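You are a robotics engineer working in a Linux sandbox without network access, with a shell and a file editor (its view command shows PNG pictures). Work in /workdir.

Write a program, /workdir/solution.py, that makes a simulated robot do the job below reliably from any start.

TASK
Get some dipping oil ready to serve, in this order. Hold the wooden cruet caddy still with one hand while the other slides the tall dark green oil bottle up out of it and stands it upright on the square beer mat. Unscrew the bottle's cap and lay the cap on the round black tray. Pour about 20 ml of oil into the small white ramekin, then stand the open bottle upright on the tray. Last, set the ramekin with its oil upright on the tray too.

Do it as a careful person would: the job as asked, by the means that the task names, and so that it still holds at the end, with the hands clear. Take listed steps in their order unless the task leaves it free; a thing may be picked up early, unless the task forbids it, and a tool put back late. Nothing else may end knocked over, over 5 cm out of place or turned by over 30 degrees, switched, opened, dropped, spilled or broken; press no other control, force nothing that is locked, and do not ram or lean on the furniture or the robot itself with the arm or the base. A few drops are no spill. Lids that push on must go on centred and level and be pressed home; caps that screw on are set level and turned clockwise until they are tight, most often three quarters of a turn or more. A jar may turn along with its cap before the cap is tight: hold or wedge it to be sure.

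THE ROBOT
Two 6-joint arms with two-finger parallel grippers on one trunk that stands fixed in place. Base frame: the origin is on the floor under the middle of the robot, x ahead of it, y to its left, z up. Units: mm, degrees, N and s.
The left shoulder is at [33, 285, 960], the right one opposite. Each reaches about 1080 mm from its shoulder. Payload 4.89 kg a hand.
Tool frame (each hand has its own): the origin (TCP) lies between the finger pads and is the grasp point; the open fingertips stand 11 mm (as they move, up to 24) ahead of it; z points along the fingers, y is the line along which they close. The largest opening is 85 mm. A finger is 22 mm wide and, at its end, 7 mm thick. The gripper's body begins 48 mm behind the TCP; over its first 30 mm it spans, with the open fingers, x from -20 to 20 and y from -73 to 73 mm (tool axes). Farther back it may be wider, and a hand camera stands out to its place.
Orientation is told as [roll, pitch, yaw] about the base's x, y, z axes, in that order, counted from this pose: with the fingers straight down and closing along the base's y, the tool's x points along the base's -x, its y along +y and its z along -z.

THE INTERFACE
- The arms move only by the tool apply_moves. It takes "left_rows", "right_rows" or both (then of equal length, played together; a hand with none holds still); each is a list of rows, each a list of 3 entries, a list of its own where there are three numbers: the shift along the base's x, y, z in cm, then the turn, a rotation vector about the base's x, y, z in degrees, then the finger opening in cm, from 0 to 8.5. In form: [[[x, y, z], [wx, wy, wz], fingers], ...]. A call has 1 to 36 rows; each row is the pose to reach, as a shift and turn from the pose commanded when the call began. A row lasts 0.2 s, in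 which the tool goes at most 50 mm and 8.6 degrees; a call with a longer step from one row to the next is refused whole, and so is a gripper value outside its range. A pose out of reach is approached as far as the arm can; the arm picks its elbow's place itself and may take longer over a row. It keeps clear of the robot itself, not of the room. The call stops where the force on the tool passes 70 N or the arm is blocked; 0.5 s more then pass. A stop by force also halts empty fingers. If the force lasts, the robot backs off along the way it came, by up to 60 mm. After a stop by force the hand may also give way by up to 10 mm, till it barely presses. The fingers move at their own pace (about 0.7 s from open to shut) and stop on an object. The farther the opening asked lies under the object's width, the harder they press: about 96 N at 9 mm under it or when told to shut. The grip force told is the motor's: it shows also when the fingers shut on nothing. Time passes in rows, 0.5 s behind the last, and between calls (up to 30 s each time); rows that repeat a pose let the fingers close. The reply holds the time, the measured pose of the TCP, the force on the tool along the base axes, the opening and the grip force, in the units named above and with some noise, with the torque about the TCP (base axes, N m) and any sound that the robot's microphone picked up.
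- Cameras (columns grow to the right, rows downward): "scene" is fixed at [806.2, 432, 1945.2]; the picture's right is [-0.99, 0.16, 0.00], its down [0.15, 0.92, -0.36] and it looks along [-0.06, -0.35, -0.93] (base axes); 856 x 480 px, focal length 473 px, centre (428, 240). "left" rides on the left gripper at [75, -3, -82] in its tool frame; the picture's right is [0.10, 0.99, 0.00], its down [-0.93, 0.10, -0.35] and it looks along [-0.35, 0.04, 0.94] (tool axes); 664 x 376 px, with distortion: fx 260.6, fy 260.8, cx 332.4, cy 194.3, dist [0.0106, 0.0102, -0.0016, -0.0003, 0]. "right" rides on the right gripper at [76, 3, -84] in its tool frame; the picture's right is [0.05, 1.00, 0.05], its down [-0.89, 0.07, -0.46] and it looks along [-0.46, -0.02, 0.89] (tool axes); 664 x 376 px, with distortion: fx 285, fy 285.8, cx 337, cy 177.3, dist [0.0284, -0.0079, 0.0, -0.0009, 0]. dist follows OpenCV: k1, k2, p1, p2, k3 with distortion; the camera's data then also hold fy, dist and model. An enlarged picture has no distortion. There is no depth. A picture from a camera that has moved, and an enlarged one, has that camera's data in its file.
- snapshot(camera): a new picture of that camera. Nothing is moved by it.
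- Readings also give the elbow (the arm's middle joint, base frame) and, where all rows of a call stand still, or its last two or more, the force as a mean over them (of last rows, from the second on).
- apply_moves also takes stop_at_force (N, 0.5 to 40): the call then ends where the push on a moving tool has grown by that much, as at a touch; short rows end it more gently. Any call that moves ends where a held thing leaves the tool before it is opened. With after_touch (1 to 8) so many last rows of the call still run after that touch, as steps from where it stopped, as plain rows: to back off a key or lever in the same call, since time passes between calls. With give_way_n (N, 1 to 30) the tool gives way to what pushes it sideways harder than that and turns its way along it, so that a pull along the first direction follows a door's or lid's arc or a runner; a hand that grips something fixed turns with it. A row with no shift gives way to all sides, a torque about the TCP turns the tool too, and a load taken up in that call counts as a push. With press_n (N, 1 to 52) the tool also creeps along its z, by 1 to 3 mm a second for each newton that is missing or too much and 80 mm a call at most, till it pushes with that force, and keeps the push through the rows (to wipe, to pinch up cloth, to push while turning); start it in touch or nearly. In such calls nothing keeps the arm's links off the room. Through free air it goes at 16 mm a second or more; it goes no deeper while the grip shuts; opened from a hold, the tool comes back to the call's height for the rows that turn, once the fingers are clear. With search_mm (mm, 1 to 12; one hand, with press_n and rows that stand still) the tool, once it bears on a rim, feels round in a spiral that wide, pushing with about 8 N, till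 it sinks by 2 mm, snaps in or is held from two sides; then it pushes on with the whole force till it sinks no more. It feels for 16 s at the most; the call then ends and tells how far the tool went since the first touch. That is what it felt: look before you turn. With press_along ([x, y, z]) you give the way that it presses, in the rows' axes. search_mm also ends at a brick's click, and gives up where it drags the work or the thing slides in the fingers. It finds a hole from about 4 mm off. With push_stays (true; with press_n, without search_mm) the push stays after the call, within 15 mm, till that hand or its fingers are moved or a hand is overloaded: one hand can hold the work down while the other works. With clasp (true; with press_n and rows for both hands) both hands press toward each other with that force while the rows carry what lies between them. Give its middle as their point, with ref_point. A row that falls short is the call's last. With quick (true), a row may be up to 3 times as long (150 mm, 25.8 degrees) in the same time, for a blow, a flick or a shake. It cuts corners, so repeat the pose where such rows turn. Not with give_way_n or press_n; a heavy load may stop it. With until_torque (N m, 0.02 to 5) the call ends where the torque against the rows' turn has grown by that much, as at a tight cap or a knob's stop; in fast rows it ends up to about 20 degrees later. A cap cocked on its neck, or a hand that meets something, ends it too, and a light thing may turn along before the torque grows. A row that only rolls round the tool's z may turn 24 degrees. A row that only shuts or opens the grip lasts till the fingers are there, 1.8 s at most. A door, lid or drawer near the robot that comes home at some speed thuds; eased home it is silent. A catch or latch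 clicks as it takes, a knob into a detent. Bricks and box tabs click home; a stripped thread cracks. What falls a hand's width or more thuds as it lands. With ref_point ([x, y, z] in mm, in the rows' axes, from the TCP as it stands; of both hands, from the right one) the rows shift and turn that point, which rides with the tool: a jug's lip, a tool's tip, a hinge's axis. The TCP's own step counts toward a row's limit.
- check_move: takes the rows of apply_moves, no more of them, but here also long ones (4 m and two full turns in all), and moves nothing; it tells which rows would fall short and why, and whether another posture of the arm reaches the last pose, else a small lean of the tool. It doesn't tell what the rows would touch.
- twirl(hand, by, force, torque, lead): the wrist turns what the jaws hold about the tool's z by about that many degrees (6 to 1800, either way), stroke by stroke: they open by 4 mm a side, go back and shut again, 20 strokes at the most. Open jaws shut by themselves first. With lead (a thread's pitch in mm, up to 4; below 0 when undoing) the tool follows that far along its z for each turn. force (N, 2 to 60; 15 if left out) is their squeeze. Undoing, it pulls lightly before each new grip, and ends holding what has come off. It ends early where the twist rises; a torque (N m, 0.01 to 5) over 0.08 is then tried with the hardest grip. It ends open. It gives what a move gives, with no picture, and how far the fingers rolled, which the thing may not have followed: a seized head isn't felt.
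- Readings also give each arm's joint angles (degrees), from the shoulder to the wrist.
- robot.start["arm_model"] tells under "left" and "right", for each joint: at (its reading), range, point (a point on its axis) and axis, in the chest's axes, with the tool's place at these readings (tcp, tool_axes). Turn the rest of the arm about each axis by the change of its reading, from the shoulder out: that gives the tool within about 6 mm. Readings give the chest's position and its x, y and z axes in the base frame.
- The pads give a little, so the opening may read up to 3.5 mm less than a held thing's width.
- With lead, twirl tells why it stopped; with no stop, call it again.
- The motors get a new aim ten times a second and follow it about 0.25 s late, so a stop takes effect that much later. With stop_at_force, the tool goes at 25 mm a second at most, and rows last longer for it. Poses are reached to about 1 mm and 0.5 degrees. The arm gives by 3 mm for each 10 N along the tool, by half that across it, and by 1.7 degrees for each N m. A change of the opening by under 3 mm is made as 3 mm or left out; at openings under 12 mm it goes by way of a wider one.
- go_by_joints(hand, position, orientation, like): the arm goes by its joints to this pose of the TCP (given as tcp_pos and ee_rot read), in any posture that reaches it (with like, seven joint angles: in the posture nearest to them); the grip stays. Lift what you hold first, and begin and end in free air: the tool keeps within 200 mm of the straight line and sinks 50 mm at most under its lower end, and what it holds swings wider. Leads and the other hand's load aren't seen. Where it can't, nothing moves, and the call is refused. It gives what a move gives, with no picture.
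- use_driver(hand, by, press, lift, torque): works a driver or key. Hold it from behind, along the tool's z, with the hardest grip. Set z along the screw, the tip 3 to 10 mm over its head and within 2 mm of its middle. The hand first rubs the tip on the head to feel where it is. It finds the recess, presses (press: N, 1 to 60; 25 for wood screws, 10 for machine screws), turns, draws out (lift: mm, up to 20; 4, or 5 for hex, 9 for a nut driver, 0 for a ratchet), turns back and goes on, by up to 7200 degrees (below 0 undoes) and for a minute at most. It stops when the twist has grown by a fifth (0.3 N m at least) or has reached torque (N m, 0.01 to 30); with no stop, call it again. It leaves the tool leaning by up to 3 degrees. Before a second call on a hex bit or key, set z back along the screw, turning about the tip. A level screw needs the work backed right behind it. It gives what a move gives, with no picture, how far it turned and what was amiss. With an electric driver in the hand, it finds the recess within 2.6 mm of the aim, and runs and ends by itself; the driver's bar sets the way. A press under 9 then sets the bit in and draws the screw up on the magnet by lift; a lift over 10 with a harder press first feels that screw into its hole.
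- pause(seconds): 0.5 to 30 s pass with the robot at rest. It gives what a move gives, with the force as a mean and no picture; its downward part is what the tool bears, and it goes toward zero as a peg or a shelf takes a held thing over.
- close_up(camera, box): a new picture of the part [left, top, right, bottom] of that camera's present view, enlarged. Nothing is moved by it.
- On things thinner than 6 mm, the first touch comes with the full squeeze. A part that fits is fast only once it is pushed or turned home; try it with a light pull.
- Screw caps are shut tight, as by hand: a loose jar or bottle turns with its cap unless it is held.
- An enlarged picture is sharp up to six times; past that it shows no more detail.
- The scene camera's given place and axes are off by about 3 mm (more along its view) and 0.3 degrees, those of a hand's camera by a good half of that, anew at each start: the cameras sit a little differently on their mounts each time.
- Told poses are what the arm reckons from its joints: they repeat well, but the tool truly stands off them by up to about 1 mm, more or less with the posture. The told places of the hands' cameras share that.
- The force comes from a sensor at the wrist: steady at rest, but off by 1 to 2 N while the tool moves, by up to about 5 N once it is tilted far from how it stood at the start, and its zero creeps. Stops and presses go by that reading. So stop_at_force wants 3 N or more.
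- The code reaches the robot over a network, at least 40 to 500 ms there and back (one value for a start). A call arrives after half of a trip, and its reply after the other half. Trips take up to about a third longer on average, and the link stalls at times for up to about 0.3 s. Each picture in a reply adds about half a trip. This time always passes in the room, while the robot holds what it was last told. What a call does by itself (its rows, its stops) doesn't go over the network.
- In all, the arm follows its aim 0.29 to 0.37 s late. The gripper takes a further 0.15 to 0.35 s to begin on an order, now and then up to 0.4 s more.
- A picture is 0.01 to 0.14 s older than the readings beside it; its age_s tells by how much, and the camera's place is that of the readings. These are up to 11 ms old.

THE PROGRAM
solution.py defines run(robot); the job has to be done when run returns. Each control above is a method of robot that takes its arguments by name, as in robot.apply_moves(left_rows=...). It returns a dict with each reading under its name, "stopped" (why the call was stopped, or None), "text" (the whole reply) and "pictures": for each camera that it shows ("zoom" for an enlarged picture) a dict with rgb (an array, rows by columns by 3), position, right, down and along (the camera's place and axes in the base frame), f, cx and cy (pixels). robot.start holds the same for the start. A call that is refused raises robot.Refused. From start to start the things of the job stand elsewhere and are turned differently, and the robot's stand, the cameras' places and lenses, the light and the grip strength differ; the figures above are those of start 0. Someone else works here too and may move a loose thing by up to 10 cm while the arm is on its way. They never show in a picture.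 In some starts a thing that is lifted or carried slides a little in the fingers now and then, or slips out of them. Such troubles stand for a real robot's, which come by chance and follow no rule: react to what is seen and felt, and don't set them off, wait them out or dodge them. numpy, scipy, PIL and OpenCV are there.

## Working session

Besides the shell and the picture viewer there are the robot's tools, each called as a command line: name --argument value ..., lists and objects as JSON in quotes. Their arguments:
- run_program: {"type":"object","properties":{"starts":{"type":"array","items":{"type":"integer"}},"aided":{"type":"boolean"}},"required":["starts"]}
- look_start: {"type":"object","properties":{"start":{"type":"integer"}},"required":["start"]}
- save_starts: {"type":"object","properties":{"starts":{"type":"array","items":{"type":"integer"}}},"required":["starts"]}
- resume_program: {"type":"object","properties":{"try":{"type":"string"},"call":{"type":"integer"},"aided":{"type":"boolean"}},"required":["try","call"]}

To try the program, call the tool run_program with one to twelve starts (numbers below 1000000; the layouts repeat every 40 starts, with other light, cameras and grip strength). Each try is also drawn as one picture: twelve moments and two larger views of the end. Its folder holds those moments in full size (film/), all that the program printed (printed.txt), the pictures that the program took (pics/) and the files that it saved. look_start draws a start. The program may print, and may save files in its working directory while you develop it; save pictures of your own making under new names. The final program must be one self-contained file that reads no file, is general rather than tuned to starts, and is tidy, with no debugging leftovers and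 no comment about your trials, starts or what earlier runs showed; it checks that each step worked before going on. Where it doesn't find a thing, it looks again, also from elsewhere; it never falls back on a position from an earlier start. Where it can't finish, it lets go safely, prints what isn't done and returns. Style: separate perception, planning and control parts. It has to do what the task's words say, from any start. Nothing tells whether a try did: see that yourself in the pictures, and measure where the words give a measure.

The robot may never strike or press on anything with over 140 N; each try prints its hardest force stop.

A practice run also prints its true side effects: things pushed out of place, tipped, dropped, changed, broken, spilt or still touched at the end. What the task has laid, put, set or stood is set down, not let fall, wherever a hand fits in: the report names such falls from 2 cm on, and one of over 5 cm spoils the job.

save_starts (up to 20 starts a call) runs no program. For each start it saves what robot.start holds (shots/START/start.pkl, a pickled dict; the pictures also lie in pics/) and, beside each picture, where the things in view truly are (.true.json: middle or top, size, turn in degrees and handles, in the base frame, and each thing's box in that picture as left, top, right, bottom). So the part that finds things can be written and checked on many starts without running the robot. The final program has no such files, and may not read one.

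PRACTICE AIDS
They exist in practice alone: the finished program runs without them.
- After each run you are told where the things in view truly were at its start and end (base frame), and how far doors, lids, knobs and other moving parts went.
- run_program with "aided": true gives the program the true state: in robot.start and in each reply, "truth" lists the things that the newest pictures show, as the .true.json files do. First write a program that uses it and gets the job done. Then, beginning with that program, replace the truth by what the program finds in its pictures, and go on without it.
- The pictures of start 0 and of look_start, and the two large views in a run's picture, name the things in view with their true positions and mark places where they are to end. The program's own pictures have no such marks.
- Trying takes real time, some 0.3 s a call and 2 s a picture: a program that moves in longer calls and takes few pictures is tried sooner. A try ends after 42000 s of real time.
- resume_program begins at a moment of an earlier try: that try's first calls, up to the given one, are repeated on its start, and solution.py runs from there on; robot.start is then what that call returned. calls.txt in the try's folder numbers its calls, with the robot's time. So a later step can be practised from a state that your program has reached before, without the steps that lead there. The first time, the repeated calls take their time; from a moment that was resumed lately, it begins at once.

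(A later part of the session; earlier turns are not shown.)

```bash
cd /workdir && ls && wc -l parts/*.py
```

```text
dev
parts
pics
runs
shots
solution.py
start0
   180 parts/00_base.py
   230 parts/05_model.py
   393 parts/10_see.py
    52 parts/12_clutter.py
   262 parts/14_eyes.py
   610 parts/20_plan.py
   136 parts/30_control.py
   388 parts/40_job.py
  2251 total
```

```bash
cd /workdir && cat parts/00_base.py parts/05_model.py
```

```text
"""Get dipping oil ready to serve with a two-armed robot.

The file has five parts: geometry, perception (outlines of the things fitted to
the pictures), planning (kinematics, clearances, grasps and paths), control
(the calls to the robot) and the job itself.  Lengths are in mm, angles in
degrees, and poses are 4 x 4 matrices in the base frame.
"""
from copy import copy
from dataclasses import dataclass, replace
from functools import cached_property
from itertools import chain, product

import cv2
import numpy as np
from scipy.linalg import block_diag
from scipy.spatial import ConvexHull, cKDTree
from scipy.spatial.distance import cdist
from scipy.spatial.transform import Rotation

HANDS = ("left", "right")
OTHER = {"left": "right", "right": "left"}
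EX, EY, EZ = np.eye(3)

# Nominal shapes.  A thing's frame has its origin in the middle of its foot.
BOTTLE_PROFILE = np.array([(0, 27), (160, 27), (222, 11), (313, 11)], float)   # height, radius
BOTTLE_HEIGHT, COLLAR_RADIUS = 313.0, 14.5
CAP_RADIUS, CAP_HEIGHT, CAP_TOP = 14.0, 22.0, 316.0
CADDY_HALF = np.array([80.0, 83.0])
CADDY_WALL, CADDY_FLOOR, CADDY_BOARD = 82.0, 8.0, 7.0
ROD_RADIUS = 4.5
HANDLE_HALF = np.array([(79, 82), (81, 270), (77, 285), (51, 341), (41, 358),
                        (28, 371), (14, 378), (0, 380.5)])                     # y, z
RAMEKIN_RADIUS, RAMEKIN_HEIGHT, RAMEKIN_BEAD = 45.3, 46.0, 2.5
MAT_HALF, MAT_THICKNESS = 50.0, 1.7
TRAY_RADIUS, TRAY_RIM, TRAY_FLOOR = 175.0, 24.0, 5.0
MENU_PANEL, MENU_HEIGHT, MENU_FOLD = 105.0, 297.0, 42.0     # it stands on the table in a zigzag
CLUTTER_HEIGHT = 165.0          # of the other things that stand about, at the most
USUAL_TABLE_HEIGHT = 745.0      # where the search begins; the cameras tell the true one


class Failure(Exception):
    """A step could not be done."""


# =============================================================================
# Geometry
# =============================================================================

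def norm(v):
    return np.linalg.norm(v, axis=-1)


def unit(v):
    v = np.asarray(v, float)
    return v / np.maximum(norm(v), 1e-9)[..., None]


def wrap(angle):
    return (angle + 180.0) % 360.0 - 180.0


def heading(angle):
    """Level unit vector(s) at an azimuth."""
    a = np.radians(angle)
    return np.stack([np.cos(a), np.sin(a), np.zeros_like(a)], -1)


def azimuth(v):
    return np.degrees(np.arctan2(v[..., 1], v[..., 0]))


def angle_between(a, b):
    return np.degrees(np.arccos(np.clip(np.sum(unit(a) * unit(b), -1), -1, 1)))


def frame(position=(0, 0, 0), axes=np.eye(3)):
    position, axes = np.asarray(position, float), np.asarray(axes, float)
    pose = np.zeros(np.broadcast_shapes(position.shape[:-1], axes.shape[:-2]) + (4, 4))
    pose[..., :3, :3], pose[..., :3, 3], pose[..., 3, 3] = axes, position, 1.0
    return pose


def turn(axis, angle):
    """Pose(s) that turn about an axis through the origin."""
    vector = np.asarray(axis, float) * np.asarray(angle, float)[..., None]
    axes = Rotation.from_rotvec(vector.reshape(-1, 3), degrees=True).as_matrix()
    return frame(axes=axes.reshape(vector.shape + (3,)))


def slide(axis, distance):
    """Pose(s) that shift along an axis."""
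    return frame(np.asarray(axis, float) * np.asarray(distance, float)[..., None])


def upright(position, yaw=0.0):
    return frame(position) @ turn(EZ, yaw)


def origin(pose):
    return pose[..., :3, 3]


def yaw_of(pose):
    return azimuth(pose[..., :3, 0])


def inverse(pose):
    return np.linalg.inv(pose)


def rotate(pose, vectors):
    return vectors @ np.swapaxes(pose[..., :3, :3], -1, -2)


def transform(pose, points):
    """Points (M, 3) as pose(s) (..., 4, 4) place them: (..., M, 3)."""
    return rotate(pose, points) + origin(pose)[..., None, :]


def turn_between(a, b):
    """Rotation vector, in base axes, that takes pose a to pose(s) b."""
    return Rotation.from_matrix(b[..., :3, :3] @ a[:3, :3].T).as_rotvec(degrees=True)


def blend(a, b, shares):
    """Poses at these shares of the straight way from a to b."""
    return frame(origin(a) + shares[:, None] * (origin(b) - origin(a)), (turn(turn_between(a, b), shares) @ a)[:, :3, :3])


def line(poses, step=10.0, step_angle=3.0):
    """Poses along straight legs through the given ones, both ends included."""
    path = [poses[0][None]]
    for a, b in zip(poses[:-1], poses[1:]):
        count = np.ceil(max(norm(origin(b) - origin(a)) / step, norm(turn_between(a, b)) / step_angle, 1e-6))
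        path.append(blend(a, b, np.arange(1, count + 1) / count))
    return np.concatenate(path)


def resample(corners, step):
    """Evenly spaced points of a polyline, and its directions there."""
    corners = np.asarray(corners, float)
    legs = np.diff(corners, axis=0)
    run = np.r_[0, np.cumsum(norm(legs))]
    count = max(1, round(run[-1] / step))
    at = (np.arange(count) + 0.5) * run[-1] / count
    points = np.stack([np.interp(at, run, column) for column in corners.T], -1)
    return points, unit(legs)[np.searchsorted(run, at) - 1]


def ring(radius, height, count):
    """Points of a level circle, anticlockwise, and its directions there."""
    angles = (np.arange(count) + 0.5) * 360.0 / count
    return radius * heading(angles) + height * EZ, heading(angles + 90.0)


def rectangle(half_x, half_y, height):
    return [(sx * half_x, sy * half_y, height)
            for sx, sy in ((1, -1), (1, 1), (-1, 1), (-1, -1), (1, -1))]


def grid(*ranges):
    return np.stack(np.meshgrid(*ranges, indexing="ij"), -1).reshape(-1, len(ranges)).astype(float)


def spread(half, step):
    """Multiples of step that cover -half .. half."""
    count = int(np.ceil(half / step - 0.5))
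    return step * np.arange(-count, count + 1)


def menu_corners():
    side = MENU_PANEL * np.array([EX / 2, EX / 2 + heading(-MENU_FOLD)])
    return np.vstack([-side[::-1], side])


def handle_curve():
    side = np.vstack([HANDLE_HALF, HANDLE_HALF[-2::-1] * (-1, 1)])
    return np.c_[np.zeros(len(side)), side]


# =============================================================================
# Models of the robot and the things, as balls (x, y, z, radius)
# =============================================================================

GRAIN = 4.5
NO_BALLS = np.zeros((0, 4))
FINGERS_DOWN = np.diag([-1.0, 1.0, -1.0, 1.0])


def balls_at(points, radius):
    points = np.asarray(points, float)
    return np.concatenate([points, np.broadcast_to(radius, points.shape[:-1])[..., None]], -1)


def placed(pose, balls):
    return balls_at(transform(pose, balls[:, :3]), balls[:, 3])


def bottle_solid():
    heights = np.r_[27.0:220.0:14.0, 226.0:290.0:9.0]
    return np.vstack([balls_at(heights[:, None] * EZ, np.interp(heights, *BOTTLE_PROFILE.T)),
                      balls_at([294.0 * EZ, 304.0 * EZ], 15.5), balls_at(ring(22.5, GRAIN, 10)[0], GRAIN)])


def caddy_solid():
    walls = [resample(rectangle(*(CADDY_HALF - 4.0), height), 7.0)[0]
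             for height in np.arange(CADDY_WALL - 4.0, 0.0, -9.0)]
    return np.vstack([balls_at(np.vstack(walls + [resample(handle_curve(), 4.0)[0]]), GRAIN),
                      balls_at(grid([40], [-42, 42], [50, 76]), 22.0)])


SOLIDS = {"bottle": bottle_solid(), "caddy": caddy_solid(), "mat": NO_BALLS,
          "menu": balls_at(np.vstack([resample(menu_corners() + height * EZ, 7.0)[0]
                                      for height in np.arange(MENU_HEIGHT, 0.0, -10.0)]), GRAIN),
          "cap": balls_at([CAP_HEIGHT / 2 * EZ], 16.0),
          "tray": balls_at(ring(TRAY_RADIUS - GRAIN, TRAY_RIM - GRAIN, 150)[0], GRAIN),
          "ramekin": balls_at(np.vstack([ring(40.5, height, 26)[0] for height in (5, 24, 41.5)]), GRAIN)}
FOOTPRINTS = {"bottle": ring(27.0, 0, 12)[0], "cap": ring(CAP_RADIUS, 0, 8)[0],
              "ramekin": ring(RAMEKIN_RADIUS, 0, 16)[0], "tray": ring(TRAY_RADIUS, 0, 36)[0],
              "mat": np.array(rectangle(MAT_HALF, MAT_HALF, 0)), "caddy": np.array(rectangle(*CADDY_HALF, 0))}


def gripper_balls(opening):
    """The gripper with its camera, in the tool frame."""
    half, tip = opening / 2, 26.0 - 13.0 * (opening / 85.0) ** 2.7
    side = np.vstack([balls_at(grid([-6.5, 6.5], [half + 3.5], tip - np.array([4, 13, 23, 33])), GRAIN),
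                      balls_at([(0, half + 10, tip - 44), (0, half + 16, tip - 60)], [12.0, 14.0]),
                      balls_at([(0, 16 + 0.5 * half, -50), (0, 44 + 0.22 * half, -72), (0, 18, -74)], 20.0),
                      balls_at([(82, 12, -98), (-42, 6, -100)], 23.0)])
    return np.vstack([side, side * (1, -1, 1, 1), balls_at([(55, 0, -125)], 24.0),
                      balls_at(grid([0], [0], [-112, -145, -180, -215, -255]), [38, 40, 40, 42, 52])])


def tool_axes(yaw, pitch, roll=0.0):
    """The tool pointing along an azimuth and down by pitch; unrolled, its camera is underneath."""
    return turn(EZ, yaw) @ turn(EY, np.asarray(pitch) - 90.0) @ FINGERS_DOWN @ turn(EZ, roll)


def tool_pose(reply, hand):
    axes = Rotation.from_euler("xyz", reply[hand + "_ee_rot"], degrees=True).as_matrix()
    return frame(reply[hand + "_tcp_pos"], axes) @ FINGERS_DOWN


class Arm:
    """Inverse kinematics of an arm in the posture it starts in: elbow up, wrist unflipped."""

    def __init__(self, hand, start):
        model = start["arm_model"][hand]
        base, _, _, elbow, wrist, bend, centre = np.array(model["point"], float)
        across = np.array(model["axis"][1])
        self.sign = np.sign(model["axis"][0][2])
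        self.base = base + start["chest position"]
        self.offset = abs((bend - base) @ across)
        self.upper, self.fore = (norm(np.cross(link, across)) for link in (elbow - base, wrist - elbow))
        self.link = abs((centre - bend) @ model["axis"][5])
        self.tool = (model["tcp"] - bend) @ np.array(model["tool_axes"][2])
        self.limits = np.delete(np.array(model["range"], float), 2, 0) + (4.0, -4.0)
        self.limits[2, 0], self.limits[4] = 10.0, (12.0, 146.0)     # not stretched, not folded against itself
        self.mount = inverse(tool_pose(start, hand)) @ View(hand, start["pictures"][hand]).pose

    def posture(self, poses):
        """Joint angles (..., 6) for tool poses, and the balls of the links (..., M, 4)."""
        x, z = poses[..., :3, 0], poses[..., :3, 2]
        centre = origin(poses) - self.tool * z - self.base
        out = np.sqrt(np.maximum(norm(centre[..., :2]) ** 2 - self.offset ** 2, 1.0))
        swing = azimuth(centre) - self.sign * np.degrees(np.arctan2(self.offset, out))
        ahead, inward = heading(swing), self.sign * heading(swing + 90.0)
        dip = np.arctan2(-np.sum(z * ahead, -1), -z[..., 2])
        link = np.cos(dip)[..., None] * ahead - np.sin(dip)[..., None] * EZ
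        out, up = out - self.link * np.cos(dip), centre[..., 2] + self.link * np.sin(dip)
        bend = np.arccos(np.clip((out ** 2 + up ** 2 - self.upper ** 2 - self.fore ** 2)
                                 / (2 * self.upper * self.fore), -1, 1))
        lean = np.arctan2(out, up) - np.arctan2(self.fore * np.sin(bend), self.upper + self.fore * np.cos(bend))
        roll = np.arctan2(self.sign * np.sum(np.cross(x, link) * z, -1), -np.sum(x * link, -1))
        angles = np.stack([self.sign * swing, np.degrees(lean), np.degrees(bend),
                           wrap(np.degrees(lean + bend - dip) - 100.0) + 100.0,
                           angle_between(z, inward), np.degrees(roll)], -1)

        elbow = self.upper * (np.sin(lean)[..., None] * ahead + np.cos(lean)[..., None] * EZ)
        wrist = out[..., None] * ahead + up[..., None] * EZ
        parts = [(elbow, 62.0), (wrist - 8.0 * inward, 52.0), (wrist + 65.0 * inward, 44.0),
                 (wrist + self.offset * inward - 12.0 * link, 52.0), (wrist + self.offset * inward + 45.0 * link, 44.0)]
        parts += [(elbow + share * (wrist - elbow), 46.0) for share in np.arange(1, 8) / 8]
        parts += [(share * elbow + 150.0 * inward, 70.0) for share in (0.25, 0.5, 0.75, 1.0)]
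        points, radii = zip(*parts)
        return angles, balls_at(self.base + np.stack(points, -2), radii)

    def leeway(self, angles):
        """Degrees to the nearest joint limit; below zero the pose is out of reach."""
        return np.minimum(angles - self.limits[:, 0], self.limits[:, 1] - angles).min(-1)


class World:
    """What is known of the room and the robot."""

    def __init__(self, start):
        self.arms = {hand: Arm(hand, start) for hand in HANDS}
        self.tools, self.openings = {}, {}
        self.poses = {}             # thing -> pose
        self.held = {}              # hand -> (thing, tool pose in the thing's frame)
        self.dropped = set()        # things that have to be found and taken up again
        self.capped = True
        self.cap_tumbled = False    # it may then lie on its side, along its x
        self.table_z = None
        self.table = None           # points known to lie on the table
        self.middle = None          # of the things, as they stood at first
        self.sides = None           # least and greatest y at which there is surely no wall
        self.clutter = NO_BALLS
        self.dead_ends = []         # (hand, position) to which no way was found in this step
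        self.update(start)

    def update(self, reply):
        for hand in HANDS:
            self.tools[hand], self.openings[hand] = tool_pose(reply, hand), max(reply[hand + "_grip_width"], 0.0)
        for hand, (name, grip) in self.held.items():
            if name != "caddy":
                self.poses[name] = self.tools[hand] @ inverse(grip)

    def outline_work(self):
        """Takes the table, whose long sides are about square to the robot, and the room from where the things stand."""
        corners = np.vstack([self.footprint(name) for name in self.poses])[:, :2]
        self.middle = np.mean([self.position(name) for name in self.poses], 0)
        low, high = corners[:, 1].min(), corners[:, 1].max()
        self.sides = min(self.middle[1] - 610.0, low - 150.0), max(self.middle[1] + 610.0, high + 150.0)
        self.table = np.vstack([corners] + [
            (x + slant * abs(end - y), end) for (x, y), slant in zip(corners[corners[:, 0].argsort()[[0, -1]]], (0.14, -0.14))
            for end in (min(self.middle[1] - 380.0, low), max(self.middle[1] + 380.0, high))])

    def back_corner(self, points, menu):
        """Those of the points that lie outside the work on the menu's side, from the menu to the tray's end."""
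        toward = (menu[0], self.position("tray")[1]) - self.middle[:2]
        outside = outside_hull(np.vstack([self.footprint(name) for name in self.poses]), points) > 30.0
        return points[outside & np.all((points[:, :2] - (self.middle[0], menu[1])) * toward > 0, -1)]

    def note_obstacle(self, hand, way):
        """Marks the room just ahead of an arm that was blocked on a way as taken."""
        at = norm(origin(way - self.tools[hand])).argmin()
        now, before, after = self.arms[hand].posture(np.array([self.tools[hand], *way.take([at - 1, at + 1], 0, mode="clip")]))[1]
        marks = now[:, :3] + unit((after - before)[:, :3]) * (now[:, 3:] + GRAIN)
        self.clutter = np.vstack([self.clutter, balls_at(marks[marks[:, 0] > 300.0], GRAIN)])

    def parts(self, name):
        return ("bottle", "cap") if self.capped and name in ("bottle", "cap") else (name,)

    def riders(self, name):
        """The things that stand on or in a thing."""
        return [other for other in ("bottle", "cap", "ramekin")
                if name in ("caddy", "tray") and other in self.poses and not self.holder(other)
                and outside_hull(self.footprint(name), self.position(other)) < 0]

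    def set_pose(self, name, pose):
        if norm(transform(pose, FOOTPRINTS[name]) - self.footprint(name)).max() > 10.0:
            for rider in self.riders(name):
                self.poses[rider] = frame(origin(pose @ inverse(self.poses[name]) @ self.poses[rider]))
        self.poses[name] = pose
        if self.holder(name):
            self.attach(self.holder(name), name)

    def attach(self, hand, name):
        self.held[hand] = name, inverse(self.poses[name]) @ self.tools[hand]

    def let_go(self, hand):
        """Takes what a hand held to stand upright straight under where it was."""
        if hand in self.held:
            name, grip = self.held.pop(hand)
            pose = self.tools[hand] @ inverse(grip)
            height = self.table_z if name == "caddy" else self.ground(origin(pose))
            self.set_pose(name, upright((*origin(pose)[:2], height), yaw_of(pose)))

    def ground(self, position):
        floors = {"caddy": CADDY_FLOOR, "tray": TRAY_FLOOR, "mat": MAT_THICKNESS}
        return self.table_z + sum(floor for name, floor in floors.items() if outside_hull(self.footprint(name), position) < 0)

    def imagine(self, name, pose):
        """The world as it would be with a thing set down and both hands free."""
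        later = copy(self)
        later.poses, later.held = dict(self.poses), {}
        later.set_pose(name, pose)
        return later

    def holder(self, name):
        return next((hand for hand, (held, _) in self.held.items() if held == name), None)

    def position(self, name):
        return origin(self.poses[name])

    def footprint(self, name):
        return transform(self.poses[name], FOOTPRINTS[name])

    def bottle_in_caddy(self):
        x, y, z = origin(inverse(self.poses["caddy"]) @ self.poses["bottle"])
        return max(abs(x), abs(y)) < CADDY_HALF[0] and z < CADDY_WALL

    def gear(self, hand):
        """The gripper and its load, in the tool frame."""
        balls = gripper_balls(self.openings[hand])
        if hand in self.held:
            name, grip = self.held[hand]
            balls = np.vstack([balls, placed(inverse(grip), SOLIDS[name])])
        return balls

    def arm_balls(self, hand):
        tool = self.tools[hand]
        return np.vstack([self.arms[hand].posture(tool)[1], placed(tool, gripper_balls(self.openings[hand]))])

    def thing_balls(self, without=()):
        return np.vstack([NO_BALLS] + [placed(pose, SOLIDS[name])
                                       for name, pose in self.poses.items() if name not in without])
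```

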